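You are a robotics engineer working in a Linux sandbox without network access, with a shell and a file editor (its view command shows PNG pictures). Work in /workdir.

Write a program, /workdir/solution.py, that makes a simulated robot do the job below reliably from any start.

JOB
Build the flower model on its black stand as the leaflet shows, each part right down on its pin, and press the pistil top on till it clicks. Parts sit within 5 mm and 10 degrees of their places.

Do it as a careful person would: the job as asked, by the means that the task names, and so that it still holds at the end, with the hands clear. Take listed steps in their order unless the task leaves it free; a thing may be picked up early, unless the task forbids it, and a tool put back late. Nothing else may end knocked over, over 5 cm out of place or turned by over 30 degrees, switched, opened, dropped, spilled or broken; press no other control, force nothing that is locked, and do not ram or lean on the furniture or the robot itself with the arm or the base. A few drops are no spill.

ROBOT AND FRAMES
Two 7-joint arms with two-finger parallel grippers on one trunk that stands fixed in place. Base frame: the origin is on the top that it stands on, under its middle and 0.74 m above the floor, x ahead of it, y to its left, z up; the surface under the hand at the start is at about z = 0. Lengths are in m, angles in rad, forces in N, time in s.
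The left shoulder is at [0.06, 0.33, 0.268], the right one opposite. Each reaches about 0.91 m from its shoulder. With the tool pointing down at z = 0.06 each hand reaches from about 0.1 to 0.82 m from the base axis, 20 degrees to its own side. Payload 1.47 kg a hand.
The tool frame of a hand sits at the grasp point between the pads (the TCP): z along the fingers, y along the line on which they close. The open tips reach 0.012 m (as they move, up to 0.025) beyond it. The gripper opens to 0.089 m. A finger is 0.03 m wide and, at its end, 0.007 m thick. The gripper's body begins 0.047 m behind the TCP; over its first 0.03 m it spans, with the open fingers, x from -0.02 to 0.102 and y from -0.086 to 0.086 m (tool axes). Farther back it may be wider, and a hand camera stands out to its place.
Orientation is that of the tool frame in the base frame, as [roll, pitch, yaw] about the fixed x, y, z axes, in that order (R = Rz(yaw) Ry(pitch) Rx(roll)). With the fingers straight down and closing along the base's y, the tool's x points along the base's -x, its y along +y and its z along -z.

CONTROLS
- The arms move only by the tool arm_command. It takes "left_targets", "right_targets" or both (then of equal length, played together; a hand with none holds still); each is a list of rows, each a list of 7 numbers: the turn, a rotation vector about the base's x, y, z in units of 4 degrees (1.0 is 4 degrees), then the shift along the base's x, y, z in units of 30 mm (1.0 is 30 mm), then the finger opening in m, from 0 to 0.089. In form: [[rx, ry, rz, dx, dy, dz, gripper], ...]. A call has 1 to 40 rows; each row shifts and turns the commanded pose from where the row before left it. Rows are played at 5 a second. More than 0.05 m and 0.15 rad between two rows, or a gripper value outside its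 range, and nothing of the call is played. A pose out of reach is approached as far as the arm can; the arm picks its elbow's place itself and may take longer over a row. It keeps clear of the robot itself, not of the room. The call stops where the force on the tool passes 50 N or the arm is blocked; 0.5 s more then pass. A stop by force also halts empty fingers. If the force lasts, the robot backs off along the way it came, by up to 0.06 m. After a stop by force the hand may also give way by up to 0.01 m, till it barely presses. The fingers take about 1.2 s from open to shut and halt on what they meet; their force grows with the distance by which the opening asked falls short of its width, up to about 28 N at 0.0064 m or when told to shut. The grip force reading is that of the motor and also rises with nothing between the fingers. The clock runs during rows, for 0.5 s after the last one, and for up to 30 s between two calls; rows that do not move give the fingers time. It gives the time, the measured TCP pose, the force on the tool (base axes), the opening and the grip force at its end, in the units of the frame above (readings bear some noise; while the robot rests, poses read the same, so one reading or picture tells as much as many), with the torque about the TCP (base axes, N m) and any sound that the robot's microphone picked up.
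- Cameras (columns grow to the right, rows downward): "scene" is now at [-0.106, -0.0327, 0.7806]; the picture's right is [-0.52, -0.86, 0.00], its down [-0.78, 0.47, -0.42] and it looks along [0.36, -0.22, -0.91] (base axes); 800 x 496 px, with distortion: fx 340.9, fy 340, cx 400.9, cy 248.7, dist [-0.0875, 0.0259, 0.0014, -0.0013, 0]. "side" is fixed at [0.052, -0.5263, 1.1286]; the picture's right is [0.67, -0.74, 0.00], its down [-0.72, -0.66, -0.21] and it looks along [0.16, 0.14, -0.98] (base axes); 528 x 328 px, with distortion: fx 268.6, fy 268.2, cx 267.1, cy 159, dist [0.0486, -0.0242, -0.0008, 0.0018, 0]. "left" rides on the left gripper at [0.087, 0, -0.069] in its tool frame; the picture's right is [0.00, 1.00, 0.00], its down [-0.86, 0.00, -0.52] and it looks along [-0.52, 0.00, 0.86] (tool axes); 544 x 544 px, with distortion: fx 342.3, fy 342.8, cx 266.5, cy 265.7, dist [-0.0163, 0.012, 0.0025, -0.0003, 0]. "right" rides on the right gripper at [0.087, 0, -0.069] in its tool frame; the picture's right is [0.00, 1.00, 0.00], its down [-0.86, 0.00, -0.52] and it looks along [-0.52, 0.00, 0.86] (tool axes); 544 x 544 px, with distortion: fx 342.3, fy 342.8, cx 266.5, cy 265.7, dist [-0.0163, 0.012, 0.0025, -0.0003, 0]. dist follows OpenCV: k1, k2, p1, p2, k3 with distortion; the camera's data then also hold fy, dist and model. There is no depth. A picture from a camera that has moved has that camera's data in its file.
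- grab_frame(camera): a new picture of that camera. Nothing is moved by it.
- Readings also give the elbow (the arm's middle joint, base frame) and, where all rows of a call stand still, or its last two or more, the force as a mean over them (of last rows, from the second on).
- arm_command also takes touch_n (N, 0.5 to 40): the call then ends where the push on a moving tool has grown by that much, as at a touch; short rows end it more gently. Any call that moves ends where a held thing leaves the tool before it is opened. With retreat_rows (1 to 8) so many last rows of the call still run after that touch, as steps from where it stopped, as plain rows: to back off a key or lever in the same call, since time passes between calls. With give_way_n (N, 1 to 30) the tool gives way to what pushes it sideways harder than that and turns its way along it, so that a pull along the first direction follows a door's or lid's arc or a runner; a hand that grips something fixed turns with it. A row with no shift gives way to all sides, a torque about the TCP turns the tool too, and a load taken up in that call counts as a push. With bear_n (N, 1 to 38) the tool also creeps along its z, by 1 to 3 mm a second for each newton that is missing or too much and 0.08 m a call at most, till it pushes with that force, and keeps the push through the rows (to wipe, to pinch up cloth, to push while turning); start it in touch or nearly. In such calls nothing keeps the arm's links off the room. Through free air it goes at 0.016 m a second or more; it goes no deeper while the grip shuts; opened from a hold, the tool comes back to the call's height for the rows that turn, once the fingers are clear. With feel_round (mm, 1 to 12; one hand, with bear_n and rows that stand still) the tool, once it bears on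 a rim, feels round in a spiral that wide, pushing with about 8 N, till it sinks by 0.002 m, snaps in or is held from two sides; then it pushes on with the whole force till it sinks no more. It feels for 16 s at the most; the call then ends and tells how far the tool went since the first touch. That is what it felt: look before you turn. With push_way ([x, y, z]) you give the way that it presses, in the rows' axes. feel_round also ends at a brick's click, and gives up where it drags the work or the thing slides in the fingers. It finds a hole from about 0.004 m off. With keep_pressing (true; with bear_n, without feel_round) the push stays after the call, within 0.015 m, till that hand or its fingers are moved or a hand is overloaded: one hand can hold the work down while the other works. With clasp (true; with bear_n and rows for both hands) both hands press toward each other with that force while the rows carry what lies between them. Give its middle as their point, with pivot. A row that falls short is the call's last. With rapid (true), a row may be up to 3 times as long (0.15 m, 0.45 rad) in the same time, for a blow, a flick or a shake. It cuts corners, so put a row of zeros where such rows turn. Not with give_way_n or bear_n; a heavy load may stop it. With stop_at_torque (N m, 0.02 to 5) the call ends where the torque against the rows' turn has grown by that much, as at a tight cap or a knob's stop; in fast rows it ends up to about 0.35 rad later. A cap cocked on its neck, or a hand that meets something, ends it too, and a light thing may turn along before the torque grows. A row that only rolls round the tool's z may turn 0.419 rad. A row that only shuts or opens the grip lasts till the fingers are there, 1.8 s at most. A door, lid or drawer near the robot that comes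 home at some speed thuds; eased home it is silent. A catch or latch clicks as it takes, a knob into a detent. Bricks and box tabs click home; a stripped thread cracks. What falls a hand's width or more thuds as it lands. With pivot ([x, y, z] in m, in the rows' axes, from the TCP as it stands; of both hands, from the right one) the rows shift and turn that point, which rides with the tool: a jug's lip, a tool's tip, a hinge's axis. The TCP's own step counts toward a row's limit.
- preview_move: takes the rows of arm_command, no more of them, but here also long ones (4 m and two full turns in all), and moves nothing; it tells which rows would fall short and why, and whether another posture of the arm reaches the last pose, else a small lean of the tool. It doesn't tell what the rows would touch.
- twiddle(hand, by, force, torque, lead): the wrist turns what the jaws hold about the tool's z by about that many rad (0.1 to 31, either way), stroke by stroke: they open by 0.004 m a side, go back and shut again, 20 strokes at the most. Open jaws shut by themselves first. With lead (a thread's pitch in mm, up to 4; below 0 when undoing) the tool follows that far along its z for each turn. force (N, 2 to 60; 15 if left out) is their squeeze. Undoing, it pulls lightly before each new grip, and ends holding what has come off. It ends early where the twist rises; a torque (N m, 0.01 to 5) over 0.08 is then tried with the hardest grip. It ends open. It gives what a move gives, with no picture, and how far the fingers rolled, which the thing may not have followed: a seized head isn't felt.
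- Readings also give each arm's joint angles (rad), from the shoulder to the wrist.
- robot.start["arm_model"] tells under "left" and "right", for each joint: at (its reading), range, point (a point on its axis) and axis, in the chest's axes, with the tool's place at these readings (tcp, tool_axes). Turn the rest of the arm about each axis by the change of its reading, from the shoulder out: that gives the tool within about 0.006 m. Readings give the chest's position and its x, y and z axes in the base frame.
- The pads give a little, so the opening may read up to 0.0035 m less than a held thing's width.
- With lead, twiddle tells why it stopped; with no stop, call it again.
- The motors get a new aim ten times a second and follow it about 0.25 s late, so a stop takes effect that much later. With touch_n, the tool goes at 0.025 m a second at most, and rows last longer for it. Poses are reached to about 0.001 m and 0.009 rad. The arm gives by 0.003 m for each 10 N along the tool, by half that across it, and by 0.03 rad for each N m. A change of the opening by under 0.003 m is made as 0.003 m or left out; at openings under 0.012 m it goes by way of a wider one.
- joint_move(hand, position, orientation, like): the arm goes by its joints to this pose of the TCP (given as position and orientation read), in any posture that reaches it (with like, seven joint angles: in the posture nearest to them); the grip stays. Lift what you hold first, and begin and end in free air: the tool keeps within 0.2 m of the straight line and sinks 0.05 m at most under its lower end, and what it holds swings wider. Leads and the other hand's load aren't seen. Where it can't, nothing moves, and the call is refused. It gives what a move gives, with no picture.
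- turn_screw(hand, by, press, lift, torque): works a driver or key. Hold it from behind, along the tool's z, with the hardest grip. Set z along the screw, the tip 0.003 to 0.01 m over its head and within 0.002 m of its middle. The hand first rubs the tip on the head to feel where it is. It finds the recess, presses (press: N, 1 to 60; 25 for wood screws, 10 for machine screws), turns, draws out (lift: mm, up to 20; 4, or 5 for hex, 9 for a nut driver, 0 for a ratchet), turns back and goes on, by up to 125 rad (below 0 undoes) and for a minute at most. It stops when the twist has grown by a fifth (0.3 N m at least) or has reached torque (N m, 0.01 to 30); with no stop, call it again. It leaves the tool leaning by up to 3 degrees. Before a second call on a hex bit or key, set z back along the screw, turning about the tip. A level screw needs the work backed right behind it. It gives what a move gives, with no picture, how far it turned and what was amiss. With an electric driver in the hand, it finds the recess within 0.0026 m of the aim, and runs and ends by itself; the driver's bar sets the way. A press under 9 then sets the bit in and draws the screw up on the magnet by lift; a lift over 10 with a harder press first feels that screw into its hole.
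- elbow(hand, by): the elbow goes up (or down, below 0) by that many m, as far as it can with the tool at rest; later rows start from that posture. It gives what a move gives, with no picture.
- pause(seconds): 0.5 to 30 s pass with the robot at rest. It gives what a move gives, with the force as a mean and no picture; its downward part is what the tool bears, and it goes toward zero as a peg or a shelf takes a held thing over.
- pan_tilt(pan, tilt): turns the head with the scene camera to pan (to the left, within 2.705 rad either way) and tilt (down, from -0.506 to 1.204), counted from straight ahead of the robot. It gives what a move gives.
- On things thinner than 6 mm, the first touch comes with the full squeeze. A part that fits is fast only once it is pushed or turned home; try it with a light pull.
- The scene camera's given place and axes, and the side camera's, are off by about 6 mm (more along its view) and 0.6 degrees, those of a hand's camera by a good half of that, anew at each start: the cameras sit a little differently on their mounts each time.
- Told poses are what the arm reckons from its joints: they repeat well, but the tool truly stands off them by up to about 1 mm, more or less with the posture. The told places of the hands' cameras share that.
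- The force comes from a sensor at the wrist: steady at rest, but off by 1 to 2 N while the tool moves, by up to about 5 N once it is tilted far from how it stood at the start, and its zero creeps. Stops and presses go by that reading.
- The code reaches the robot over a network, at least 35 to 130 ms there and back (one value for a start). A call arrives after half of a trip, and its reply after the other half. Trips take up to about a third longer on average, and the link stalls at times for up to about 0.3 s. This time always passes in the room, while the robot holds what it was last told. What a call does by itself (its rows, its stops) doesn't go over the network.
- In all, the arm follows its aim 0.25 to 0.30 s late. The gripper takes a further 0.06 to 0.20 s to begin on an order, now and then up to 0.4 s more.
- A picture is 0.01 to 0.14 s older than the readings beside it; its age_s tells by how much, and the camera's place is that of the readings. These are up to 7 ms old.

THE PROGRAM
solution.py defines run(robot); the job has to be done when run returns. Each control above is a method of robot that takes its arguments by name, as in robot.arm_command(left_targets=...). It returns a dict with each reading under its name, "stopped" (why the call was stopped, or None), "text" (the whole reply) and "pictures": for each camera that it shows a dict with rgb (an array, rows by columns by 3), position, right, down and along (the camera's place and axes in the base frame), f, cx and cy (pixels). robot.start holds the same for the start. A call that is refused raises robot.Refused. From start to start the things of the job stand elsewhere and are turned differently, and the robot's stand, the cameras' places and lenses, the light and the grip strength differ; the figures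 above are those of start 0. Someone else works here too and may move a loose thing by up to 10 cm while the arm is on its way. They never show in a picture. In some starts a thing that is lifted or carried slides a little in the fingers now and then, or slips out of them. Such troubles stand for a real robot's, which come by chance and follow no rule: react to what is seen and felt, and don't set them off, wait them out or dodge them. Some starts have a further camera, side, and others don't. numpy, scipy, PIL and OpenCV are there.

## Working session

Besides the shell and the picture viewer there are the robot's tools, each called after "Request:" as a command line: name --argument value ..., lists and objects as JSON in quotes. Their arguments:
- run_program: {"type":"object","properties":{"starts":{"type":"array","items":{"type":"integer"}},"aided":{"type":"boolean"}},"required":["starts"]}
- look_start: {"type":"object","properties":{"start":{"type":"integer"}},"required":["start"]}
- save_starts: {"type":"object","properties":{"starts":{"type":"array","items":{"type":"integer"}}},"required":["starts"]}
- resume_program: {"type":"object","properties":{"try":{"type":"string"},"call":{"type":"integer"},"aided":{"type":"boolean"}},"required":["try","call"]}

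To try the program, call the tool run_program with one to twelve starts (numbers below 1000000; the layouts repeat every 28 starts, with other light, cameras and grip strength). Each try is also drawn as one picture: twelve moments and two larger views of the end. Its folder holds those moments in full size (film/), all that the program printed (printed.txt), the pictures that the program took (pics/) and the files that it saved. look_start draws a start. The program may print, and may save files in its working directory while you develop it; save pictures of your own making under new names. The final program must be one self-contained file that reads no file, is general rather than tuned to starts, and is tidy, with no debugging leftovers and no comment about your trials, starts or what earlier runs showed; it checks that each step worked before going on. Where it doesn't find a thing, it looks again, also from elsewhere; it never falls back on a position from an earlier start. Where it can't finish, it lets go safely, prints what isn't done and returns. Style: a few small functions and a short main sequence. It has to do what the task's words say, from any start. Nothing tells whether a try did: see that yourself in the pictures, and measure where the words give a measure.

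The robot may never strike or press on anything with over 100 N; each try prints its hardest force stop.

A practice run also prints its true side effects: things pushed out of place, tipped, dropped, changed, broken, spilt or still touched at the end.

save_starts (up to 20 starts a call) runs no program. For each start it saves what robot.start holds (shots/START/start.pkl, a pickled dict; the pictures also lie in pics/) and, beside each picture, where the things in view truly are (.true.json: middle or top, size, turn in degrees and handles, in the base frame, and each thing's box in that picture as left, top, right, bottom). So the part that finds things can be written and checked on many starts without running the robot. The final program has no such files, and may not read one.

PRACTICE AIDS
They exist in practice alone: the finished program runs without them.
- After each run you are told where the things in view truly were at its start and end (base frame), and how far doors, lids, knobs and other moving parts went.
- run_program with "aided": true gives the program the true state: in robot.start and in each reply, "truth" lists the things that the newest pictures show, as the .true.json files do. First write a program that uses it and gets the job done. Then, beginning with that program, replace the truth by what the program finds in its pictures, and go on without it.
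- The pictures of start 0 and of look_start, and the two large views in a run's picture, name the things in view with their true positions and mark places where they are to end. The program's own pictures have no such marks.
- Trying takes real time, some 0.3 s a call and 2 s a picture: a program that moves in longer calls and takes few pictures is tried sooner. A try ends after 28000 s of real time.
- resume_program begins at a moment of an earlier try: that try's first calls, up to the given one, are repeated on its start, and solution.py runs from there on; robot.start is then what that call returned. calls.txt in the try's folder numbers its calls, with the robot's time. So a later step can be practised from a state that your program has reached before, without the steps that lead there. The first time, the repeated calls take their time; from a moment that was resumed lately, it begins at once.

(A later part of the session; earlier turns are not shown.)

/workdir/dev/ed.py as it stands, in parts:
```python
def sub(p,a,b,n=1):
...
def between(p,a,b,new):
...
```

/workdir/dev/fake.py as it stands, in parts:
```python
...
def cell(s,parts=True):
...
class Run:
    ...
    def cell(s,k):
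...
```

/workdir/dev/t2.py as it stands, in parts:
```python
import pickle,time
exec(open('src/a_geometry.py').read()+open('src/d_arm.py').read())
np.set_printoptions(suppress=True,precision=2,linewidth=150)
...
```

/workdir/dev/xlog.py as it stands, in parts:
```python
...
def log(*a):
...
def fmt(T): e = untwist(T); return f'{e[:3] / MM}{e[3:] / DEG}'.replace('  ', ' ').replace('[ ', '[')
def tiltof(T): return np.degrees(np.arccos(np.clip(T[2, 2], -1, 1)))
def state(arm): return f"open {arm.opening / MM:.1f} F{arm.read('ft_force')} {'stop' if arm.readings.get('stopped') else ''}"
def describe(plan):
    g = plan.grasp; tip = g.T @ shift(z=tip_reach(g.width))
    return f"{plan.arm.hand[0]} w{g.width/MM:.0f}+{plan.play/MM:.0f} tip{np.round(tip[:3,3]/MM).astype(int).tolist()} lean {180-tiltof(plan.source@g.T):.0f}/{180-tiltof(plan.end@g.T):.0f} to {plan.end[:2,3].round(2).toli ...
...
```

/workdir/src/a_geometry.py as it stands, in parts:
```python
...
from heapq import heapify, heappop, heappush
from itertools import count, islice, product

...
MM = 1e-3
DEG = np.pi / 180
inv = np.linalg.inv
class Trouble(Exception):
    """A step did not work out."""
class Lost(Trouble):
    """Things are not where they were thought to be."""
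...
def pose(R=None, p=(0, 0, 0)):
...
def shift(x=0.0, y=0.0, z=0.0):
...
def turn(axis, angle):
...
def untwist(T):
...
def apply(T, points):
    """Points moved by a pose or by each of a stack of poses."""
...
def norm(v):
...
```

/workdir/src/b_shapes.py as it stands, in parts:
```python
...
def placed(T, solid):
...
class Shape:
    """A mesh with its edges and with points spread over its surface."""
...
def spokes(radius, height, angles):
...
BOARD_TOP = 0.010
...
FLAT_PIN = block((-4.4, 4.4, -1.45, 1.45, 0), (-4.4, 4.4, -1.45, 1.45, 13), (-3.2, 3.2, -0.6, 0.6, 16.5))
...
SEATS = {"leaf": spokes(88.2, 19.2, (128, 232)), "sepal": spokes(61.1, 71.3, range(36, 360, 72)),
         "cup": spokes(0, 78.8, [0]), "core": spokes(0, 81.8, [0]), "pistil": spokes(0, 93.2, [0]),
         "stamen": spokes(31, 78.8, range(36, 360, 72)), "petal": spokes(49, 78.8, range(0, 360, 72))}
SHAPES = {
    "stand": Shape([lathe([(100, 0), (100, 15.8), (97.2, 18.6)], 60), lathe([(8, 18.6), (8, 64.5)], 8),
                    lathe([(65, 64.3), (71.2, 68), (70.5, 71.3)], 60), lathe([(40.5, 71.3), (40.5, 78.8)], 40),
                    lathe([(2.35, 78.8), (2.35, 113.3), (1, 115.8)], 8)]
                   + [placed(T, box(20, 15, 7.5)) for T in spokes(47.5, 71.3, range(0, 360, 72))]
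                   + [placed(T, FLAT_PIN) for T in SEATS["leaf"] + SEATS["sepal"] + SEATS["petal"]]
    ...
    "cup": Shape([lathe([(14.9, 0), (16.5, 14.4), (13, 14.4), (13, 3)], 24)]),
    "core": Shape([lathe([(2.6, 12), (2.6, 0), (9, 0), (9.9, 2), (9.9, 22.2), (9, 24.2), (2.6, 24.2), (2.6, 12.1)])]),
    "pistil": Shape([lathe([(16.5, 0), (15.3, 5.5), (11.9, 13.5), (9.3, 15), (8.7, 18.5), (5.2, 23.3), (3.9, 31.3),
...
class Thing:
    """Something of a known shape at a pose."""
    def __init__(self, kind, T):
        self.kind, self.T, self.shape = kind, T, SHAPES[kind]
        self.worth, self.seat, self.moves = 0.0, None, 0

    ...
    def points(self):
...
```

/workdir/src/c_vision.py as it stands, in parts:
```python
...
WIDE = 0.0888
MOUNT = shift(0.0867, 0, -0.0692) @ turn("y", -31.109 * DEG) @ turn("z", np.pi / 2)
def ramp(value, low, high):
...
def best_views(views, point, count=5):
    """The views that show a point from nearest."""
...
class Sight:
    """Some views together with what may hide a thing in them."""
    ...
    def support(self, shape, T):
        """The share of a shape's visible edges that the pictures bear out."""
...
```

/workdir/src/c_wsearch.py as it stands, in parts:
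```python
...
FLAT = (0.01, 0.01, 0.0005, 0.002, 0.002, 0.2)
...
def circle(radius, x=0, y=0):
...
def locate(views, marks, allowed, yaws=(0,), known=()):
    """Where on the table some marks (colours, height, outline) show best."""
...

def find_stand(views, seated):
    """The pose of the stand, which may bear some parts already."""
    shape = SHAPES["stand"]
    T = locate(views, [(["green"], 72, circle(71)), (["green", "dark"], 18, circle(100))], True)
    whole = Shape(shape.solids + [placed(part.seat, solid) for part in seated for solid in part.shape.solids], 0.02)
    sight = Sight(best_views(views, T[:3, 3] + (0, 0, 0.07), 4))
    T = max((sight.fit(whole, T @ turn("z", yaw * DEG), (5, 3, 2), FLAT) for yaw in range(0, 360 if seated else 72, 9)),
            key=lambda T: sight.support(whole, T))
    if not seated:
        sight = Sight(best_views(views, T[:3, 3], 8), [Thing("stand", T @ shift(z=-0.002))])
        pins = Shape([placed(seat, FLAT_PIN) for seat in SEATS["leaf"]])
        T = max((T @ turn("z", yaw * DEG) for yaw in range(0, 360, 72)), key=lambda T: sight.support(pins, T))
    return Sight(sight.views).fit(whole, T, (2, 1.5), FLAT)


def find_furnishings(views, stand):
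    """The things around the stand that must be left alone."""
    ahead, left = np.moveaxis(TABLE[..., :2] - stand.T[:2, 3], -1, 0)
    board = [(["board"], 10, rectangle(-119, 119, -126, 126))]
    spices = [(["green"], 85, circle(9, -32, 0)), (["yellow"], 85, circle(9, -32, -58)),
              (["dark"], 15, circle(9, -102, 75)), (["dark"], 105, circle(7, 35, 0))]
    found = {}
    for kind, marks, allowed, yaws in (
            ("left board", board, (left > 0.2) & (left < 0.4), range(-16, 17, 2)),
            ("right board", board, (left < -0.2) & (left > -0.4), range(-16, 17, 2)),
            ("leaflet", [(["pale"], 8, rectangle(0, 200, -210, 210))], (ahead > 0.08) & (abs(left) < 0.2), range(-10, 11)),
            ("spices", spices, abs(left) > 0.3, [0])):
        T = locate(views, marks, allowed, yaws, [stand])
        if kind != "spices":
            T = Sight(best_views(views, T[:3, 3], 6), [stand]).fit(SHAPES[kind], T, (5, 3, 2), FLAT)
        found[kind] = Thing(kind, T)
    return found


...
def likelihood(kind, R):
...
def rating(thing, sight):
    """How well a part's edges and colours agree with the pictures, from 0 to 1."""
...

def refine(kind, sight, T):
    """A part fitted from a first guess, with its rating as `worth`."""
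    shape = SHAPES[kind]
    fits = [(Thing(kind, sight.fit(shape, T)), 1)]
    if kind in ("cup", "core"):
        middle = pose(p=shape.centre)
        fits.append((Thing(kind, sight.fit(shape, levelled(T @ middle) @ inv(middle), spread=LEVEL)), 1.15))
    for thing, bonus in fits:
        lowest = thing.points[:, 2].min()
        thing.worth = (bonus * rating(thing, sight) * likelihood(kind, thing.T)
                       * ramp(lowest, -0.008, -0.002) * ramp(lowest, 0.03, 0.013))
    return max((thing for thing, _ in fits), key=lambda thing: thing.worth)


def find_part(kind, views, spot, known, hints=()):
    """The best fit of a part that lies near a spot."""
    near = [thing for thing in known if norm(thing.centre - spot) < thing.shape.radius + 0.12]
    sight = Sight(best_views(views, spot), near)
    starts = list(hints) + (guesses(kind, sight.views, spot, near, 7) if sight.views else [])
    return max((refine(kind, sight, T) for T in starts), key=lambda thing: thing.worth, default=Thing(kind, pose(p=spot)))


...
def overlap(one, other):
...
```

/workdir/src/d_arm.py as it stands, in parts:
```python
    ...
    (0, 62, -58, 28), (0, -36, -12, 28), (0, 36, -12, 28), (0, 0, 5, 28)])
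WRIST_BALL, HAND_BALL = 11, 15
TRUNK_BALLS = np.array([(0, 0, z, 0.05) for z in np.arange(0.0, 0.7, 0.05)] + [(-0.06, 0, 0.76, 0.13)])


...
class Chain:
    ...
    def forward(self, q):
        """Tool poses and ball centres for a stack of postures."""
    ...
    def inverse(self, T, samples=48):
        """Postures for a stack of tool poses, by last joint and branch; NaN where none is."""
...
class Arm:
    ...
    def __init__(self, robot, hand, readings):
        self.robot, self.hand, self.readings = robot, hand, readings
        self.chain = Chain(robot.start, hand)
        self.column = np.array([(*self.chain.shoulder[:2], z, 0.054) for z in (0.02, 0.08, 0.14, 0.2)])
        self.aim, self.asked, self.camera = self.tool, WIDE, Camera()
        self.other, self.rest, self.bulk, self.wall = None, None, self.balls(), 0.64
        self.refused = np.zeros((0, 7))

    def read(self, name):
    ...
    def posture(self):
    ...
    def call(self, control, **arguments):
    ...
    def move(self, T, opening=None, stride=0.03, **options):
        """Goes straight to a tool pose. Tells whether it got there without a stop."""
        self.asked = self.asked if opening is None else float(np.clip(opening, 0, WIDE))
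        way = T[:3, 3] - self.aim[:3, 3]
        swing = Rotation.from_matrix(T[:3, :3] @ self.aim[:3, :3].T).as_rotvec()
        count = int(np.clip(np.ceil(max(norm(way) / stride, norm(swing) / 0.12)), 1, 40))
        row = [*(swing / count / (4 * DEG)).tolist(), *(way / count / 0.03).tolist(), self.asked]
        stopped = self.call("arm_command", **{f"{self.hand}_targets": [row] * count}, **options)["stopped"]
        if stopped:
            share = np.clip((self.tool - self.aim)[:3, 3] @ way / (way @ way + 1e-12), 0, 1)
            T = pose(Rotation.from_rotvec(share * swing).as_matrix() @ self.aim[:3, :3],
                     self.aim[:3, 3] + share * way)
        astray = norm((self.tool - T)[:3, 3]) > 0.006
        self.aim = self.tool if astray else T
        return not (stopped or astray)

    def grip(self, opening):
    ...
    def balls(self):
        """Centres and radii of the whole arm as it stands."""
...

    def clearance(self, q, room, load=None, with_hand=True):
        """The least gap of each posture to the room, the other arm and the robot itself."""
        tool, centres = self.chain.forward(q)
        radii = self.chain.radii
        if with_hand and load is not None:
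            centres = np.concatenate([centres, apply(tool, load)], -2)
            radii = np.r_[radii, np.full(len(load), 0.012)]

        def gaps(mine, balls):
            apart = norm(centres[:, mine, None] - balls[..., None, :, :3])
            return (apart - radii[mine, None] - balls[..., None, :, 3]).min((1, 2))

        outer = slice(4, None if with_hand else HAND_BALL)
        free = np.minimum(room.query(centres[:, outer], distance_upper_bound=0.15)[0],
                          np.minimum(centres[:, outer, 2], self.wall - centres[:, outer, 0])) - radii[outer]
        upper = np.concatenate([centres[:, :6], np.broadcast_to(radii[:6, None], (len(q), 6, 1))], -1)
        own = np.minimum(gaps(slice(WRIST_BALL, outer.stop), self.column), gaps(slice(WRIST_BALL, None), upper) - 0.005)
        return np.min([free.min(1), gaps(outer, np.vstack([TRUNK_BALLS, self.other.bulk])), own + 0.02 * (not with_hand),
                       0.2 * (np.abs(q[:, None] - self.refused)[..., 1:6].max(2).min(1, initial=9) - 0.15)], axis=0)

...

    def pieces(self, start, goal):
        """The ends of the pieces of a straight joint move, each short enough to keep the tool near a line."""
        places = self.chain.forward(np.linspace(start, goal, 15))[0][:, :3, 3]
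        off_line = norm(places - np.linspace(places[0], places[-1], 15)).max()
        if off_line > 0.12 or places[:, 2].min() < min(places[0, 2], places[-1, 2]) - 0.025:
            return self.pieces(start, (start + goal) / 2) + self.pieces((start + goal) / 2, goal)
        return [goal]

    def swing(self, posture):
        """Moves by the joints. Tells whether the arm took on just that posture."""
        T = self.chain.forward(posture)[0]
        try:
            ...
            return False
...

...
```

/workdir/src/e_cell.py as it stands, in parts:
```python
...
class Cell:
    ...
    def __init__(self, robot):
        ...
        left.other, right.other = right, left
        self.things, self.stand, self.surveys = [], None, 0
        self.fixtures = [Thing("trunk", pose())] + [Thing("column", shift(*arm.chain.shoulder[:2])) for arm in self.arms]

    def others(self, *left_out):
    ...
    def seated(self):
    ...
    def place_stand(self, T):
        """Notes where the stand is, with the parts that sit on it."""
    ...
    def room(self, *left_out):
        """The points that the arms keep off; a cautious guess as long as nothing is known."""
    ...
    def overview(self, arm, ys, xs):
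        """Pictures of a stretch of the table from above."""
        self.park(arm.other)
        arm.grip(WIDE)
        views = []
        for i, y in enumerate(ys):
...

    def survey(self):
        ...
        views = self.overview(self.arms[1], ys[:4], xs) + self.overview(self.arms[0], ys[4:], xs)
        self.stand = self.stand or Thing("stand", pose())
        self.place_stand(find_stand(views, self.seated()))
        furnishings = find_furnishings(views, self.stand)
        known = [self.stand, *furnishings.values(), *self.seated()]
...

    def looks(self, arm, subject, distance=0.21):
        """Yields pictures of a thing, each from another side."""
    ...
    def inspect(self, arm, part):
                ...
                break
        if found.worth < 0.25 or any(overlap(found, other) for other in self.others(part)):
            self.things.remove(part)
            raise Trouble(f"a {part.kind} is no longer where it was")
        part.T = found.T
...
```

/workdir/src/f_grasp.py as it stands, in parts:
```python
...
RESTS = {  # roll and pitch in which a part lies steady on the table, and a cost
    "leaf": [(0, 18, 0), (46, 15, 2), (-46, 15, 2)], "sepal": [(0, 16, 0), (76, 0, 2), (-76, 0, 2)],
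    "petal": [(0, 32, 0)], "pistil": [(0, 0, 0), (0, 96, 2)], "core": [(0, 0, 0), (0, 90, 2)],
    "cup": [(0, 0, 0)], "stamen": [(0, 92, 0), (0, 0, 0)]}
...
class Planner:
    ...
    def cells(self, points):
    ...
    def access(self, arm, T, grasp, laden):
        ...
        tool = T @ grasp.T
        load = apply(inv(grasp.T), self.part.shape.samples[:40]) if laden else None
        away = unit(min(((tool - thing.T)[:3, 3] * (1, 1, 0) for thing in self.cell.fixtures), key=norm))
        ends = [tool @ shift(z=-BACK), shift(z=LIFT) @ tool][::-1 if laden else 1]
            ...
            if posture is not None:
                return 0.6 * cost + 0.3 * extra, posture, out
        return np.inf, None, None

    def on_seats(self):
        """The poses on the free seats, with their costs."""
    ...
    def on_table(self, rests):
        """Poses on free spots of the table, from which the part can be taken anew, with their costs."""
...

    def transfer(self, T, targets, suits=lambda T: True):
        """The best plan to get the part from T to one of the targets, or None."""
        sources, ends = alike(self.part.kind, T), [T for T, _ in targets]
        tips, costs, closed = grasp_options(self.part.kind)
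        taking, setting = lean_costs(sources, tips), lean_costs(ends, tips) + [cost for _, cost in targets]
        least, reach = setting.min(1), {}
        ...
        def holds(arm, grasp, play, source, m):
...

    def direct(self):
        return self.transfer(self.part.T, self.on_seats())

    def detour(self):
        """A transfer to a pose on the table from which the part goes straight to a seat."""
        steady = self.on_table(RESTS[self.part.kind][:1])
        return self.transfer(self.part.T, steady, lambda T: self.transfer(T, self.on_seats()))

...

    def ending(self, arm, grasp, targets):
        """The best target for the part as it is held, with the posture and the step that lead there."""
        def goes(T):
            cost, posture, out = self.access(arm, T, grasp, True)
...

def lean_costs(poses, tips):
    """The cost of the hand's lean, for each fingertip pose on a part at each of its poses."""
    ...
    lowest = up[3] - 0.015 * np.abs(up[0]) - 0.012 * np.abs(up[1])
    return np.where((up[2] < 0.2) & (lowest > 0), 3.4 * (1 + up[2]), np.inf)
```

```bash
cd /workdir && cat src/g_hands.py; cat dev/xlog.py dev/build.sh dev/fake.py dev/ed.py dev/sum.py dev/v.py
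```

```text
# ---------------------------------------------------------------- handling

PIN_HEIGHTS = {"leaf": 0.017, "sepal": 0.017, "cup": 0.037, "core": 0.034, "pistil": 0.023, "stamen": 0.013, "petal": 0.017}
HELD = np.array([0.002, 0.001, 0.002, 0.03, 0.1, 0.03])
ON_PIN = (0.0005, 0.0005, 0.005, 0.05, 0.05, 0.05)
TRIES = MM * np.array([(0, 0), (0, 0), (2, 0), (-2, 0), (0, 1.8), (0, -1.8), (4, 0), (-4, 0)])
TOUCH = 6


def held_as(view, part, grasp):
    """The grasp as a picture of the hand shows it. Unless the part has slid, its distance is taken as known."""
    if view.opening < 0.001:
        raise Trouble(f"the {part.kind} has slipped out")
    sight, shape, T = Sight([view]), part.shape, view.tool @ inv(grasp.T)
    pads = view.tool @ shift(z=tip_reach(grasp.width) - 0.006)
    x, _, z = (inv(pads) @ view.T)[:3, 3]
    part.T = sight.fit(shape, T, (6, 4, 2, 1.5), HELD * (1, 1, 0.01, 1, 1, 1), pads @ turn("y", np.arctan2(x, z)))
    best, moved = sight.support(shape, part.T) + 0.05, untwist(inv(pads) @ part.T @ inv(T) @ pads)
    log("  held", round(best - 0.05, 2), fmt(inv(T) @ part.T), "open", round(view.opening / MM, 1), view.name)  #D
    if best < 0.45 or norm(moved[:3]) > 0.002:
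        for x, z, angle in grid([-6, 0, 6], [-4, 0, 4, 10], [-32, -20, -10, 0, 10, 20, 32]):
            slid = pads @ shift(x * MM, 0, z * MM) @ turn("y", angle * DEG) @ inv(pads) @ T
            slid = sight.fit(shape, slid, (6, 4, 2, 1.5), HELD, pads)
            worth = sight.support(shape, slid) - 0.001 * (abs(x) + abs(z) + abs(angle))
            best, part.T = max((best, part.T), (worth, slid), key=lambda each: each[0])
        log("  SLID?", round(best, 2), fmt(inv(T) @ part.T))  #D
    return Grasp(inv(part.T) @ view.tool, grasp.width)


def stand_in(cell, view, part):
    """Where the stand is as one close picture has it; what is known of it is brought up to date."""
    sight, shape = Sight([view], [part, *cell.seated()]), cell.stand.shape
    T = sight.fit(shape, cell.stand.T, (6, 4, 2, 1.5), (0.005, 0.005, 0.002, 0.003, 0.003, 0.05))
    log("  stand", round(sight.support(shape, T), 2), fmt(inv(cell.stand.T) @ T))  #D
    if sight.support(shape, T) < 0.25:
        raise Lost("the stand is no longer where it was")
    cell.place_stand(shift(*T[:2, 3]) @ turn("z", np.arctan2(T[1, 0], T[0, 0])))
    return T


def height_on_pin(cell, view, part, end):
    """How far a part stands above its place `end` on the stand; infinite if it isn't on its pin."""
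    place = stand_in(cell, view, part) @ end
    sight = Sight([view], [cell.stand] + [other for other in cell.seated() if other is not part])
    fits = [sight.fit(part.shape, shift(z=z) @ place, (4, 2, 1.5), ON_PIN, shift(z=z) @ place) for z in np.arange(5) * 0.004]
    T = max(fits, key=lambda T: sight.support(part.shape, T))
    off = untwist(inv(place) @ T)
    log("  on pin", round(sight.support(part.shape, T), 2), fmt(inv(place) @ T), view.name)  #D
    return off[2] if sight.support(part.shape, T) > 0.25 and norm(off[:2]) < 0.003 and norm(off[3:]) < 9 * DEG else np.inf


def take(cell, part, plan, views):
    """Picks a part up and lifts it into free air. Gives the grasp as it has come out."""
    arm, grasp, room = plan.arm, plan.grasp, cell.room()
    _, posture, out = Planner(cell, part).access(arm, plan.source, grasp, False)
    cell.park(arm.other)
    arm.travel(posture, room)
    arm.grip(min(grasp.width + plan.play, WIDE))
    before = plan.source @ grasp.T @ shift(z=-BACK)
    try:
        if not arm.move(before, touch_n=TOUCH):
            raise Trouble(f"something is in the way to a {part.kind}")
        view, near = arm.picture(), cell.around(part, 0.06)
        part.T = Sight(views + [view], near).fit(part.shape, plan.source, (3, 2, 1.5), NEARLY)
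        sight = Sight([view], near)
        log("  before", round(sight.support(part.shape, sight.fit(part.shape, part.T, (3, 2), NEARLY)), 2), round(colour_share(part, sight), 2), fmt(inv(plan.source) @ part.T), view.name)  #D
        if sight.support(part.shape, sight.fit(part.shape, part.T, (3, 2), NEARLY)) < 0.25 and colour_share(part, sight) < 0.5:
            raise Trouble(f"a {part.kind} has been moved")
        tool = part.T @ grasp.T
        if not (arm.move(tool @ shift(z=-0.6 * BACK), touch_n=TOUCH) and arm.move(tool, stride=0.003, touch_n=TOUCH)):
            raise Trouble(f"the fingers met something at a {part.kind}")
        arm.grip(0)
        log("  grip", round(grasp.width / MM, 1), state(arm))  #D
        if not max(grasp.width - 0.005, 0.001) < arm.opening < grasp.width + 0.003:
            raise Trouble(f"the fingers missed a {part.kind}")
        if not arm.move(shift(z=LIFT) @ tool, stride=0.004, touch_n=2 * TOUCH):
            arm.move(tool, touch_n=TOUCH)
            raise Trouble(f"a {part.kind} doesn't come free")
    except Trouble:
        arm.grip(min(grasp.width + plan.play, WIDE))
        arm.move(before, touch_n=2 * TOUCH)
        arm.move(out @ before)
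        raise
    arm.move(out @ shift(z=LIFT) @ tool)
    return held_as(arm.picture(), part, grasp)


def carry(cell, arm, part, grasp, targets):
    """Brings a held part over the best of the targets. Gives that target and the step back out."""
    planner = Planner(cell, part)
    found = planner.ending(arm, grasp, targets)
    if found is None:
        raise Trouble(f"the {part.kind} can't get there as it is held")
    end, posture, out = found
    arm.travel(posture, planner.room, apply(inv(grasp.T), part.shape.samples[:40]))
    return end, out


def let_go(arm, grasp):
    """Opens the fingers a little and draws them back."""
    arm.grip(min(grasp.width + SNUG, WIDE))
    arm.move(arm.aim @ shift(z=-BACK), stride=0.004, touch_n=2 * TOUCH)


def set_down(cell, arm, part, grasp, wished=()):
    """Lays a held part on a free spot of the table."""
    roll, pitch, _ = Rotation.from_matrix(part.T[:3, :3]).as_euler("xyz", degrees=True)
    spots = Planner(cell, part).on_table(RESTS[part.kind] + [(roll, pitch, 6)])
    end, out = carry(cell, arm, part, grasp, [(T, -9) for T in wished] + spots)
    grasp = held_as(arm.picture(), part, grasp)
    if arm.move(shift(z=0.008) @ end @ grasp.T, touch_n=TOUCH):
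        arm.move(shift(z=-0.001) @ end @ grasp.T, stride=0.0007, touch_n=3)
    part.T, part.moves = arm.tool @ inv(grasp.T), part.moves + 1
    log("  down", fmt(inv(end) @ part.T), state(arm))  #D
    let_go(arm, grasp)
    arm.move(out @ arm.aim)


def insert(cell, arm, part, grasp, wished):
    """Slides a held part down its pin and lets it go. If it fails, the part is still held in free air."""
    end, out = carry(cell, arm, part, grasp, [(wished, -1)] + Planner(cell, part).on_seats())
    seat = min(cell.free_seats(part.kind), key=lambda seat: norm((cell.stand.T @ seat - end)[:3, 3]))
    gate, end, pin = arm.aim, inv(cell.stand.T) @ end, PIN_HEIGHTS[part.kind]
    try:
        grasp = held_as(arm.picture(), part, grasp)
        for ahead, aside in TRIES:
            if not arm.move(shift(z=pin + 0.009) @ cell.stand.T @ end @ grasp.T, touch_n=2 * TOUCH):
                raise Trouble(f"something is in the way of the {part.kind}")
            view = arm.picture()
            grasp = held_as(view, part, grasp)
            place = stand_in(cell, view, part) @ end
            way = unit((place - view.T)[:3, 3] * (1, 1, 0))
            tool = pose(p=ahead * way + aside * np.cross((0, 0, 1), way)) @ place @ grasp.T
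            arm.move(shift(z=pin + 0.003) @ tool, stride=0.003)
            if arm.move(shift(z=pin - 0.006) @ tool, stride=0.0007, touch_n=3.5):
                arm.move(shift(z=0.003) @ tool, stride=0.0015, touch_n=8)
                arm.move(shift(z=-0.002) @ tool, stride=0.0007, touch_n=5)
            log("  slid", round((arm.tool - tool)[2, 3] / MM, 1), "off", (arm.tool - tool)[:2, 3] / MM, state(arm))  #D
            if (arm.tool - tool)[2, 3] < 0.003:
                part.T = arm.tool @ inv(grasp.T)
                if height_on_pin(cell, arm.picture(), part, end) < 0.003:
                    break
        else:
            raise Trouble(f"the {part.kind} doesn't go onto its pin")
    except Trouble:
        arm.move(shift(z=max(0, gate[2, 3] - out[2, 3] - arm.aim[2, 3])) @ arm.aim, touch_n=2 * TOUCH)
        arm.move(gate)
        raise
    let_go(arm, grasp)
    part.T, part.seat = cell.stand.T @ end, seat
    view = arm.picture()
    arm.move(out @ arm.aim)
    if height_on_pin(cell, view, part, end) > 0.003:
        part.seat = None


def click_home(cell, pistil):
    """Presses on the pistil's top with shut fingers till it clicks."""
    top = pistil.T @ shift(z=pistil.shape.vertices[:, 2].max())
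    ways = [(arm, top @ pointing_down(heading) @ shift(z=-tip_reach(0))) for arm in cell.arms for heading in np.arange(8) * np.pi / 4]
    room = cell.room()
    (posture, _), arm, tool = min(((arm.postures([shift(z=0.06) @ T, T], room), arm, T) for arm, T in ways), key=lambda way: way[0][1])
    cell.park(arm.other)
    arm.travel(posture, room)
    arm.grip(0)
    arm.move(shift(z=0.012) @ tool, touch_n=TOUCH)
    for force in (5, 10, 15, 20, 25):  #D
        arm.move(shift(z=-0.012) @ tool, stride=0.0006, touch_n=5)  #D
        log("  press", round((arm.tool - tool)[2, 3] / MM, 1), state(arm), arm.readings["text"][-700:] if force == 5 else "")  #D
    arm.move(shift(z=0.06) @ tool)


# ---------------------------------------------------------------- the job

def relocate(cell, part, how):
    """Takes a part where `how`, one of the planner's methods, leads it. Tells whether there was a way."""
    plan = how(Planner(cell, part))
    if plan is None:
        return False
    log(part.kind, how.__name__, part.centre.round(2).tolist(), describe(plan))  #D
    views = cell.inspect(plan.arm, part)
    plan = how(Planner(cell, part))
    if plan is None:
        return False
    log("  plan", describe(plan))  #D
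    arm, grasp = plan.arm, take(cell, part, plan, views)
    try:
        if how is Planner.direct:
            insert(cell, arm, part, grasp, plan.end)
        else:
            set_down(cell, arm, part, grasp, [plan.end])
    finally:
        if arm.asked == 0 and arm.opening > 0.001:
            set_down(cell, arm, part, held_as(arm.picture(), part, grasp))
    return True


def make_room(cell, kind):
    """Moves aside the loose parts that the next parts on the stand would cover or shut in."""
    ghosts = cell.flower([kind])
    outline = cKDTree(np.vstack([ghost.points[:, :2] for ghost in ghosts]))
    for part in cell.loose():
        gap = outline.query(part.points[:, :2])[0].min()
        if gap < 0.005 or gap < 0.07 and not Planner(cell, part, ghosts).aside():
            relocate(cell, part, Planner.aside)


def advance(cell, kind):
    """Makes one move toward seating a part of a kind."""
    parts = sorted(cell.loose([kind]), key=lambda part: norm(part.centre - cell.stand.centre))
    if not parts:
        raise Lost(f"a {kind} is missing")
    neighbours = [other for part in parts + cell.flower([kind]) for other in cell.around(part, 0.07) if other in cell.loose()]
    moves = [(part, how) for how in (Planner.direct, Planner.detour) for part in parts]
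    moves += [(part, Planner.aside) for part in parts + neighbours if part.moves < 2]
    if not any(relocate(cell, part, how) for part, how in moves):
        raise Lost(f"no way to take a {kind}")


def build(cell):
    """Does the leaflet's steps in their order, as far as they are still to be done."""
    for kind in SEATS:
        if cell.free_seats(kind):
            make_room(cell, kind)
            while cell.free_seats(kind):
                advance(cell, kind)
            if kind == "pistil":
                click_home(cell, cell.seated()[-1] if False else next(p for p in cell.seated() if p.kind == kind))


def run(robot):
    cell, lost = Cell(robot), True
    for _ in range(12):
        try:
            if lost:
                cell.survey()
            build(cell)
            break
        except Trouble as trouble:
            log("TROUBLE", trouble)  #D
            lost = isinstance(trouble, Lost)
    for arm in cell.arms:
        cell.park(arm)
    for kind in SEATS:
        if cell.free_seats(kind):
            print(f"Not done: {len(cell.free_seats(kind))} of the {kind} parts.")


import pickle, time, traceback
np.set_printoptions(suppress=True, precision=1, linewidth=200)
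STATE = {'calls': 0, 'cell': None}
def log(*a):
    c = STATE['cell']; t = c.arms[0].readings.get('clock', 0) if c else 0
    with open('log.txt', 'a') as f: print(f"{STATE['calls']} {t:.0f}", *a, file=f)
def fmt(T): e = untwist(T); return f'{e[:3] / MM}{e[3:] / DEG}'.replace('  ', ' ').replace('[ ', '[')
def tiltof(T): return np.degrees(np.arccos(np.clip(T[2, 2], -1, 1)))
def state(arm): return f"open {arm.opening / MM:.1f} F{arm.read('ft_force')} {'stop' if arm.readings.get('stopped') else ''}"
def describe(plan):
    g = plan.grasp; tip = g.T @ shift(z=tip_reach(g.width))
    return f"{plan.arm.hand[0]} w{g.width/MM:.0f}+{plan.play/MM:.0f} tip{np.round(tip[:3,3]/MM).astype(int).tolist()} lean {180-tiltof(plan.source@g.T):.0f}/{180-tiltof(plan.end@g.T):.0f} to {plan.end[:2,3].round(2).tolist()}"
_call, _picture, _init, _run = Arm.call, Arm.picture, Cell.__init__, run
def snapshot(c):
    return dict(things=[(t.kind, t.T.copy(), None if t.seat is None else next(i for i, s in enumerate(SEATS[t.kind]) if s is t.seat)) for t in c.things],
                arms={a.hand: (a.camera.mount, a.camera.wood, a.rest, a.bulk, a.wall) for a in c.arms}, surveys=c.surveys)
def restore(c, d):
    c.things = [Thing(k, T) for k, T, _ in d['things']]; c.stand = c.things[0] if c.things else None; c.surveys = d['surveys']
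    for t, (k, _, i) in zip(c.things, d['things']): t.seat = None if i is None else SEATS[k][i]
    for a in c.arms: a.camera.mount, a.camera.wood, a.rest, a.bulk, a.wall = d['arms'][a.hand]
def call(self, control, **k):
    STATE['calls'] += 1
    try: r = _call(self, control, **k)
    except self.robot.Refused: log('  REFUSED', control, np.round(self.posture, 2).tolist(), '->', np.round(k.get('like', []), 2).tolist(), self.tool[:3, 3].round(3).tolist(), np.round(k.get('position', []), 3).tolist()); raise
    if r.get('sound') or 'microphone' in r['text'] or 'sound' in r['text'].lower(): log('  SOUND', r.get('sound'), [l for l in r['text'].split('\n') if 'sound' in l.lower() or 'microphone' in l])
    if r.get('stopped') and 'as was asked' not in str(r['stopped']): log('  STOP', control, r['stopped'])
    return r
def picture(self):
    v = _picture(self); v.name = f"v{STATE['calls']}"
    pic = dict(dist=v.dist, f=v.focal[0], fy=v.focal[1], cx=v.middle[0], cy=v.middle[1])
    pic.update(zip(('right', 'down', 'along'), (v.tool @ MOUNT)[:3, :3].T))
    d = {k: x for k, x in self.readings.items() if k not in ('pictures', 'arm_model', 'text')}
    d.update(pic=pic, hand=self.hand, call=STATE['calls'], **snapshot(STATE['cell']))
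    with open('views.pkl', 'ab') as f: pickle.dump(d, f)
    return v
def init(self, robot):
    _init(self, robot); STATE['cell'] = self
    pickle.dump({k: v for k, v in robot.start.items() if k != 'pictures'}, open('start.pkl', 'wb'))
def run(robot):
    t = time.time()
    try: _run(robot)
    except Exception: log(traceback.format_exc()); raise
    log('END real', round(time.time() - t), 'cpu', round(time.process_time()))
Arm.call, Arm.picture, Cell.__init__ = call, picture, init
#!/bin/bash
# build.sh          -> final solution (debug lines stripped);  build.sh dev/xlog.py [more] -> with logging
cd /workdir
if [ $# -eq 0 ]; then cat src/[a-z]_*.py | grep -v '#D$' > solution.py; else cat src/[a-z]_*.py "$@" > solution.py; fi
python -m py_compile solution.py
from lib import *
class Fake:
    class Refused(Exception): pass
    def __init__(s,n): s.start=pickle.load(open(f'/workdir/shots/{n}/start.pkl','rb'))
def cell(s,parts=True):
    c=Cell(Fake(s))
    for h,(m,w) in pickle.load(open(f'/workdir/my/cal{s}.pkl','rb')).items():
        a=c.arms[h=='right']; a.camera.mount,a.camera.wood=m,w
    c.things=[Thing(*x) for f in ('furn','parts')[:1+parts] for x in pickle.load(open(f'/workdir/my/{f}{s}.pkl','rb'))]
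    c.stand=c.things[0]
    room=c.room()
    for a in c.arms: a.wall=c.things[3].points[:,0].max()+0.055
    for arm in c.arms[::-1]+c.arms:
        place=np.array([0.12,0.7*np.sign(arm.chain.shoulder[1]),0.38])
        q,_=min((arm.postures([pose(p=place)@pointing_down(h)],room) for h in np.arange(8)*np.pi/4),key=lambda f:f[1])
        if q is not None: arm.readings[arm.hand+'_joint angles']=q; arm.bulk=arm.balls()
    return c
exec(open('/workdir/dev/xlog.py').read().split("_call, _picture")[0]); exec("def snapshot"+open('/workdir/dev/xlog.py').read().split("def snapshot")[1].split("def call(")[0])
def log(*a): print(*a)
class Run:
    """a logged try: r=Run('015_start4'); r.view(111); r.cell(111)"""
    def __init__(s,name):
        s.dir=f'/workdir/runs/{name}'; s.n=int(name.split('start')[1]); s.recs={}
        with open(s.dir+'/views.pkl','rb') as f:
            while True:
                try: d=pickle.load(f); s.recs[d['call']]=d
                except EOFError: break
        s.files=dict(zip(sorted(s.recs),[f for f in sorted(glob.glob(s.dir+'/pics/*.png')) if not os.path.basename(f).startswith('000')]))
    def view(s,k):
        d=s.recs[k]; cam=Camera(); h=d['hand']; cam.mount,cam.wood=s.recs[max(s.recs)]['arms'][h][:2]
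        v=View(cam,dict(d['pic'],rgb=cv2.imread(s.files[k])[:,:,::-1].copy()),d[h+'_position'],d[h+'_opening']); v.name=f'v{k}'; v.d=d; v.side=h; return v
    def cell(s,k):
        k=min(j for j in s.recs if j>=k); d=s.recs[k]
        f=Fake.__new__(Fake); f.start=pickle.load(open(s.dir+'/start.pkl','rb')) if os.path.exists(s.dir+'/start.pkl') else Fake(s.n).start
        c=Cell(f); restore(c,d); c.arms[0].readings.update({a:b for a,b in d.items() if a.startswith(('left','right'))})
        for a in c.arms: a.aim=a.tool
        return c
    def draw(s,k,kinds=None,things=None):
        v=s.view(k); c=s.cell(k); im=v.rgb[:,:,::-1].copy()
        for t in things or [t for t in c.things if kinds is None or t.kind in kinds]:
            for a in v.outline(t.shape,t.T,v.hand)[1][::2]: cv2.circle(im,tuple((a*16).round().astype(int)),10,(255,255,0),-1,cv2.LINE_AA,4)
        im=im[::-1,::-1].copy(); cv2.putText(im,v.name,(3,14),0,0.5,(255,0,0),1); return im
import lib
lib.log,lib.fmt,lib.tiltof,lib.describe,lib.state=log,fmt,tiltof,describe,state
def sub(p,a,b,n=1):
    p='/workdir/'+p; s=open(p).read(); assert a in s,(p,a); open(p,'w').write(s.replace(a,b) if n==0 else s.replace(a,b,n))
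def between(p,a,b,new):
    p='/workdir/'+p; s=open(p).read(); i=s.index(a); j=s.index(b,i) if b else len(s); open(p,'w').write(s[:i]+new+s[j:])
"""summary of logs: sum.py 017 [-v]"""
import sys,glob,re
for d in sorted(glob.glob(f'/workdir/runs/{sys.argv[1]}_start*'),key=lambda d:int(d.split('start')[1])):
    try: L=open(d+'/log.txt').read().split('\n')
    except FileNotFoundError: continue
    n=lambda k:sum(k in l for l in L)
    print('==',d.split('/')[-1],'picks',n(' grip '),'slides',n(' slid '),'downs',n(' down '),'slid?',n('SLID?'),'refused',n('REFUSED'),'surveys',n(' survey '),L[-2][-40:])
    last=''
    for l in L:
        if re.match(r'\d+ \d+ [a-z]+ (direct|detour|aside)',l): last=' '.join(l.split()[2:4])
        if 'TROUBLE' in l or 'STOP' in l or 'SOUND' in l or 'Error' in l: print('  ',last,'|',l[:150])
"""v.py run k k k [kinds=..] -> my/v.png"""
from fake import *
r=Run(sys.argv[1]); ks=[int(a) for a in sys.argv[2:] if a.isdigit()]
kinds=next((a[6:].split(',') for a in sys.argv if a.startswith('kinds=')),[])
ims=[cv2.resize(r.draw(min(j for j in r.recs if j>=k),kinds or ['none']),(400,400),interpolation=cv2.INTER_AREA) for k in ks]
sheet(ims,min(4,len(ims)),'/workdir/my/v.png')
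```

```bash
cd /workdir
cp -r src /workdir/my/src_ctx6 && cd dev && cat > /tmp/e1.py <<'EOF'
from ed import *
# ---- shapes
sub('src/b_shapes.py','(9, 0), (9.9, 2), (9.9, 22.2), (9, 24.2), (2.6, 24.2), (2.6, 12.1)])]),','(8.5, 0), (9.5, 2.5), (9.5, 21.7), (8.5, 24.2),\n                          (2.6, 24.2), (2.6, 12.1)])]),')
sub('src/b_shapes.py','spokes(0, 93.2, [0])','spokes(0, 96.4, [0])')
sub('src/b_shapes.py','self.worth, self.seat, self.moves = 0.0, None, 0','self.worth, self.seat, self.tries = 0.0, None, 0')
# ---- arm
sub('src/d_arm.py','''        self.refused = np.zeros((0, 7))
''','''        self.refused, self.part, self.grasp = np.zeros((0, 7)), None, None
''')
sub('src/d_arm.py','''    def picture(self):''','''    def holds(self):
        """Tells whether something is between the fingers, once they have had time to close."""
        self.call("pause", seconds=1.5)
        return self.opening > 0.001

    @property
    def load(self):
        """Points on what the hand holds, in the tool's frame."""
        return apply(inv(self.grasp.T), self.part.shape.samples[:40]) if self.part else np.zeros((0, 3))

    def picture(self):''')
between('src/d_arm.py','    def clearance(self','    def pieces(','''    def clearances(self, q, room, load, with_hand=True):
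        """The gaps of each posture to the room, to the rest of the robot, to itself and to refused postures."""
        tool, centres = self.chain.forward(q)
        radii = self.chain.radii
        if with_hand:
            centres = np.concatenate([centres, apply(tool, load)], -2)
            radii = np.r_[radii, np.full(len(load), 0.012)]

        def gaps(mine, balls):
            apart = norm(centres[:, mine, None] - balls[..., None, :, :3])
            return (apart - radii[mine, None] - balls[..., None, :, 3]).min((1, 2))

        outer = slice(4, None if with_hand else HAND_BALL)
        free = np.minimum(room.query(centres[:, outer], distance_upper_bound=0.15)[0],
                          np.minimum(centres[:, outer, 2], self.wall - centres[:, outer, 0])) - radii[outer]
        upper = np.concatenate([centres[:, :6], np.broadcast_to(radii[:6, None], (len(q), 6, 1))], -1)
        own = np.minimum(gaps(slice(WRIST_BALL, outer.stop), self.column), gaps(slice(WRIST_BALL, None), upper) - 0.005)
        refused = np.abs(q[:, None] - self.refused)[..., 1:6].max(2).min(1, initial=9)
        return np.c_[free.min(1), gaps(outer, np.vstack([TRUNK_BALLS, self.other.bulk + (0, 0, 0, 0.012)])),
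                     own + 0.02 * (not with_hand), 0.3 * (refused - 0.1)]

    def postures(self, path, room, load=None):
        """The best posture for the first of some tool poses that also serves the rest, and its cost."""
        q, load = self.chain.inverse(np.array(path)), self.load if load is None else load
        slack = self.chain.slack(q).min(0)
        fit = (slack > 0.08) & (np.abs(np.diff(q, axis=0)).max((0, 2), initial=0) < 1.5)
        q, slack = q[:, fit], slack[fit]
        elbow = self.chain.forward(q[0])[1][:, 6:8, 2].mean(1) - self.chain.shoulder[2]
        travel = np.abs(q[0] - self.posture) @ [1, 1, 0.6, 1, 0.8, 0.6, 0.3]
        costs = (0.12 * travel + 3 * np.maximum(0.35 - slack, 0) + 5 * np.maximum(0.24 - elbow, 0)
                 + 0.15 * np.abs(q[0, :, 2]))
        best = None, np.inf
        for some in np.split(costs.argsort(), [8, 32]):
            if len(some) and costs[some[0]] < best[1] - 0.2:
                gap = np.min([self.clearances(each[some], room, load, not i) for i, each in enumerate(q)], axis=(0, 2))
                totals = np.where(gap > 0.008, costs[some] + 30 * np.maximum(0.035 - gap, 0), np.inf)
                if totals.min() < best[1]:
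                    best = q[0, some[totals.argmin()]], totals.min()
        return best

    def route(self, goal, room):
        """Postures between which straight joint moves lead clear from here to the goal."""
        ends, random, load = np.array([self.posture, goal]), np.random.default_rng(len(self.refused)), self.load
        least = self.clearances(ends, room, load) - 0.003

        def toward(a, b, growth):
            """The farthest free posture on the way from a to b; the margins grow away from the ends."""
            steps = np.linspace(a, b, 2 + int(np.abs(b - a).max() / 0.05))
            margins = (least + growth * np.abs(steps[:, None] - ends).max(2, keepdims=True)).min(1)
            blocked = (self.clearances(steps, room, load) < np.minimum(margins, MARGINS)).any(1)
            return steps[max(0, blocked.argmax() - 3)] if blocked.any() else b

        trees, via = [[[ends[0]]], [[ends[1]]]], ends[0]
        for attempt in range(1500):
            growth = 0.06 if attempt < 300 else 0.02
            for tree in trees[::-1 if attempt % 2 else 1]:
                branch = min(tree, key=lambda branch: norm(branch[-1] - via))
                via = toward(branch[-1], via, growth)
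                tree.append(branch + [via])
            if np.array_equal(trees[0][-1][-1], trees[1][-1][-1]):
                break
            stray = random.normal(0, 1, 7) * random.random() * min(1, 0.3 + attempt / 100)
            via = np.clip(ends[0] + random.random() * (ends[1] - ends[0]) + stray, *(self.chain.limits + (0.15, -0.15)).T)
        else:
            self.refused = np.vstack([self.refused, goal])
            raise Trouble(f"no free way for the {self.hand} arm")
        way, short = trees[0][-1] + trees[1][-1][-2::-1], [0]
        while short[-1] < len(way) - 1:
            short.append(next((i for i in range(len(way) - 1, short[-1] + 1, -1)
                               if toward(way[short[-1]], way[i], growth) is way[i]), short[-1] + 1))
        return [way[i] for i in short]

''')
between('src/d_arm.py','    def swing(self',None,'''    def swing(self, start, goal):
        """Moves by the joints, in shorter steps if a long one is refused. Tells whether it came to that posture."""
        T = self.chain.forward(goal)[0]
        try:
            self.call("joint_move", hand=self.hand, position=T[:3, 3].tolist(), like=goal.tolist(),
                      orientation=Rotation.from_matrix(T[:3, :3]).as_euler("xyz").tolist())
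        except self.robot.Refused:
            if np.abs(goal - start).max() > 0.12:
                return self.swing(start, (start + goal) / 2) and self.swing((start + goal) / 2, goal)
            self.refused = np.vstack([self.refused, goal])
            log("  BLACKLIST", np.round(goal, 2).tolist())  #D
            return False
        self.aim = T if norm((self.tool - T)[:3, 3]) < 0.006 else self.tool
        if self.aim is not T:
            raise Lost(f"the {self.hand} arm was stopped on its way")
        if np.abs(self.posture - goal).max() > 0.25: log("  DEVIATION", np.round(self.posture - goal, 2).tolist(), np.round(goal, 2).tolist())  #D
        return np.abs(self.posture - goal).max() < 0.3

    def travel(self, goal, room):
        """Goes through free air to a posture."""
        for _ in range(6):
            way = self.route(goal, room)
            way = way[:1] + [posture for start, end in pairwise(way) for posture in self.pieces(start, end)]
            all(self.swing(start, end) for start, end in pairwise(way))
            if np.allclose(self.aim, self.chain.forward(goal)[0]):
                return
            if self.clearances(goal[None], room, self.load).min() < 0:
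                break
        raise Trouble(f"the {self.hand} arm doesn't take that way")
''')
sub('src/d_arm.py','''WRIST_BALL, HAND_BALL = 11, 15
''','''WRIST_BALL, HAND_BALL = 11, 15
MARGINS = (0.04, 0.025, 0.025, 0.02)
''')
sub('src/d_arm.py','''        self.aim = self.tool if astray else T
''','''        if astray: log("  ASTRAY", (self.tool - T)[:3, 3] / MM, self.readings["text"][:300].replace("\\n", " | "))  #D
        self.aim = self.tool if astray else T
''')
sub('src/a_geometry.py','count, islice, product','count, islice, pairwise, product')
# ---- search
between('src/c_wsearch.py','def find_stand(','def find_furnishings','''def find_stand(views, seated, before=None):
    """The pose of the stand, which may bear some parts already and is turned much as it was before."""
    shape = SHAPES["stand"]
    T = locate(views, [(["green"], 72, circle(71)), (["green", "dark"], 18, circle(100))], True)
    T = T if before is None else pose(before[:3, :3], T[:3, 3])
    whole = Shape(shape.solids + [placed(part.seat, solid) for part in seated for solid in part.shape.solids], 0.02)
    sight = Sight(best_views(views, T[:3, 3] + (0, 0, 0.07), 4))
    T = max((sight.fit(whole, T @ turn("z", yaw * DEG), (5, 3, 2), FLAT) for yaw in range(-36, 36, 9)),
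            key=lambda T: sight.support(whole, T))
    if before is None:
        sight = Sight(best_views(views, T[:3, 3], 8), [Thing("stand", T @ shift(z=-0.002))])
        pins = Shape([placed(seat, FLAT_PIN) for seat in SEATS["leaf"]])
        T = max((T @ turn("z", yaw * DEG) for yaw in range(0, 360, 72)), key=lambda T: sight.support(pins, T))
    return Sight(sight.views).fit(whole, T, (2, 1.5), FLAT)


''')
sub('src/c_wsearch.py','''def refine(kind, sight, T):
    """A part fitted from a first guess, with its rating as `worth`."""''','''def refine(kind, sight, T, base):
    """A part fitted from a first guess, with its rating as `worth`. It has to lie on the table or on `base`."""''')
sub('src/c_wsearch.py','''        thing.worth = (bonus * rating(thing, sight) * likelihood(kind, thing.T)
                       * ramp(lowest, -0.008, -0.002) * ramp(lowest, 0.03, 0.013))''','''        aloft = min(lowest - BOARD_TOP, base.query(thing.points[::8])[0].min()) if lowest > 0.013 else 0
        thing.worth = (bonus * rating(thing, sight) * likelihood(kind, thing.T)
                       * ramp(lowest, -0.008, -0.002) * ramp(aloft, 0.02, 0.003))''')
sub('src/c_wsearch.py','''    return max((refine(kind, sight, T) for T in starts), key=lambda thing: thing.worth, default=Thing(kind, pose(p=spot)))''',
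'''    base = cKDTree(np.vstack([[spot * (1, 1, 0)]] + [thing.points[::4] for thing in near if thing.kind not in SEATS]))
    return max((refine(kind, sight, T, base) for T in starts), key=lambda thing: thing.worth, default=Thing(kind, pose(p=spot)))''')
# ---- cell
sub('src/e_cell.py','self.things, self.stand, self.surveys = [], None, 0','self.things, self.stand, self.surveys, self.mishaps = [], None, 0, []')
sub('src/e_cell.py','''        arm.grip(WIDE)
        views = []''','''        arm.grip(0 if arm.part else WIDE)
        views = []''')
sub('src/e_cell.py','''        self.stand = self.stand or Thing("stand", pose())
        self.place_stand(find_stand(views, self.seated()))
''','''        T = find_stand(views, self.seated(), self.stand and self.stand.T)
        self.stand = self.stand or Thing("stand", T)
        self.place_stand(T)
''')
sub('src/e_cell.py','''    def looks(self, arm''','''    def follow_stand(self, arm):
        """Finds the stand anew around where it was."""
        x, y = self.stand.T[:2, 3]
        views = self.overview(arm, (y - 0.09, y + 0.09), (x - 0.12, x + 0.04))
        self.place_stand(find_stand(views, self.seated(), self.stand.T))
        log("follow", fmt(self.stand.T))  #D

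    def looks(self, arm''')
sub('src/e_cell.py','''        if found.worth < 0.25 or any(overlap(found, other) for other in self.others(part)):
            self.things.remove(part)
            raise Trouble(f"a {part.kind} is no longer where it was")''','''        if found.worth < 0.25 or any(overlap(found, other) for other in self.others(part) if other.kind == part.kind):
            raise Lost(f"a {part.kind} is no longer where it was")''')
# ---- planner
sub('src/f_grasp.py','''        load = apply(inv(grasp.T), self.part.shape.samples[:40]) if laden else None
''','''        load = apply(inv(grasp.T), self.part.shape.samples[:40 if laden else 0])
''')
sub('src/f_grasp.py','''                return 0.6 * cost + 0.3 * extra, posture, out
        return np.inf, None, None
''','''                return 0.6 * cost + 0.3 * extra + self.doubt(arm, tool) + laden * self.blindness(T, tool), posture, out
        return np.inf, None, None

    def doubt(self, arm, tool):
        """The cost of a tool pose that is like those at which something has gone wrong."""
        return sum((3 if other is arm else 1.5) * ramp(norm(untwist(inv(T) @ tool) * (15, 15, 15, 1, 1, 1)), 0.8, 0.2)
                   for other, T in self.cell.mishaps)

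    def blindness(self, T, tool):
        """The cost of a poor view of the part and of what is under it as it comes down to T."""
        eye = shift(z=0.02) @ tool @ MOUNT
        ray = np.linspace(T[:3, 3] + (0, 0, 0.04), eye[:3, 3], 40)
        return 1.5 * (self.heights[-1][self.cells(ray)] > ray[:, 2]).any() + 2 * ramp(eye[2, 2], -0.5, 0)
''')
sub('src/f_grasp.py','''    def transfer(self, T, targets, suits=lambda T: True):
        """The best plan to get the part from T to one of the targets, or None."""''','''    def transfer(self, T, targets, lean=100, suits=lambda T: True):
        """The best plan to get the part from T to one of the targets, with the hand's lean there limited, or None."""''')
sub('src/f_grasp.py','lean_costs(ends, tips) + [cost for _, cost in targets]','lean_costs(ends, tips, lean) + [cost for _, cost in targets]')
sub('src/f_grasp.py','''    def direct(self):
        return self.transfer(self.part.T, self.on_seats())
''','''    def direct(self, T=None):
        """A transfer to a free seat."""
        return self.transfer(self.part.T if T is None else T, self.on_seats(), lean=66)
''')
sub('src/f_grasp.py','''        steady = self.on_table(RESTS[self.part.kind][:1])
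        return self.transfer(self.part.T, steady, lambda T: self.transfer(T, self.on_seats()))''','''        return self.transfer(self.part.T, self.on_table(RESTS[self.part.kind][:1]), suits=self.direct)''')
sub('src/f_grasp.py','def lean_costs(poses, tips):','def lean_costs(poses, tips, limit=100):')
sub('src/f_grasp.py','(up[2] < 0.2) &','(-up[2] > np.cos(limit * DEG)) &')
sub('src/f_grasp.py','''    def ending(self, arm, grasp, targets):
        """The best target for the part as it is held, with the posture and the step that lead there."""
        def goes(T):''','''    def ending(self, arm, targets):
        """The best target for the part as it is held, with the posture and the step that lead there."""
        grasp = arm.grasp

        def goes(T):''')
EOF
python /tmp/e1.py 2>&1 | tail -3 || true; PYTHONPATH=. python /tmp/e1.py && echo ok
```

```text
  File "/tmp/e1.py", line 1, in <module>
    from ed import *
ModuleNotFoundError: No module named 'ed'
ok
```

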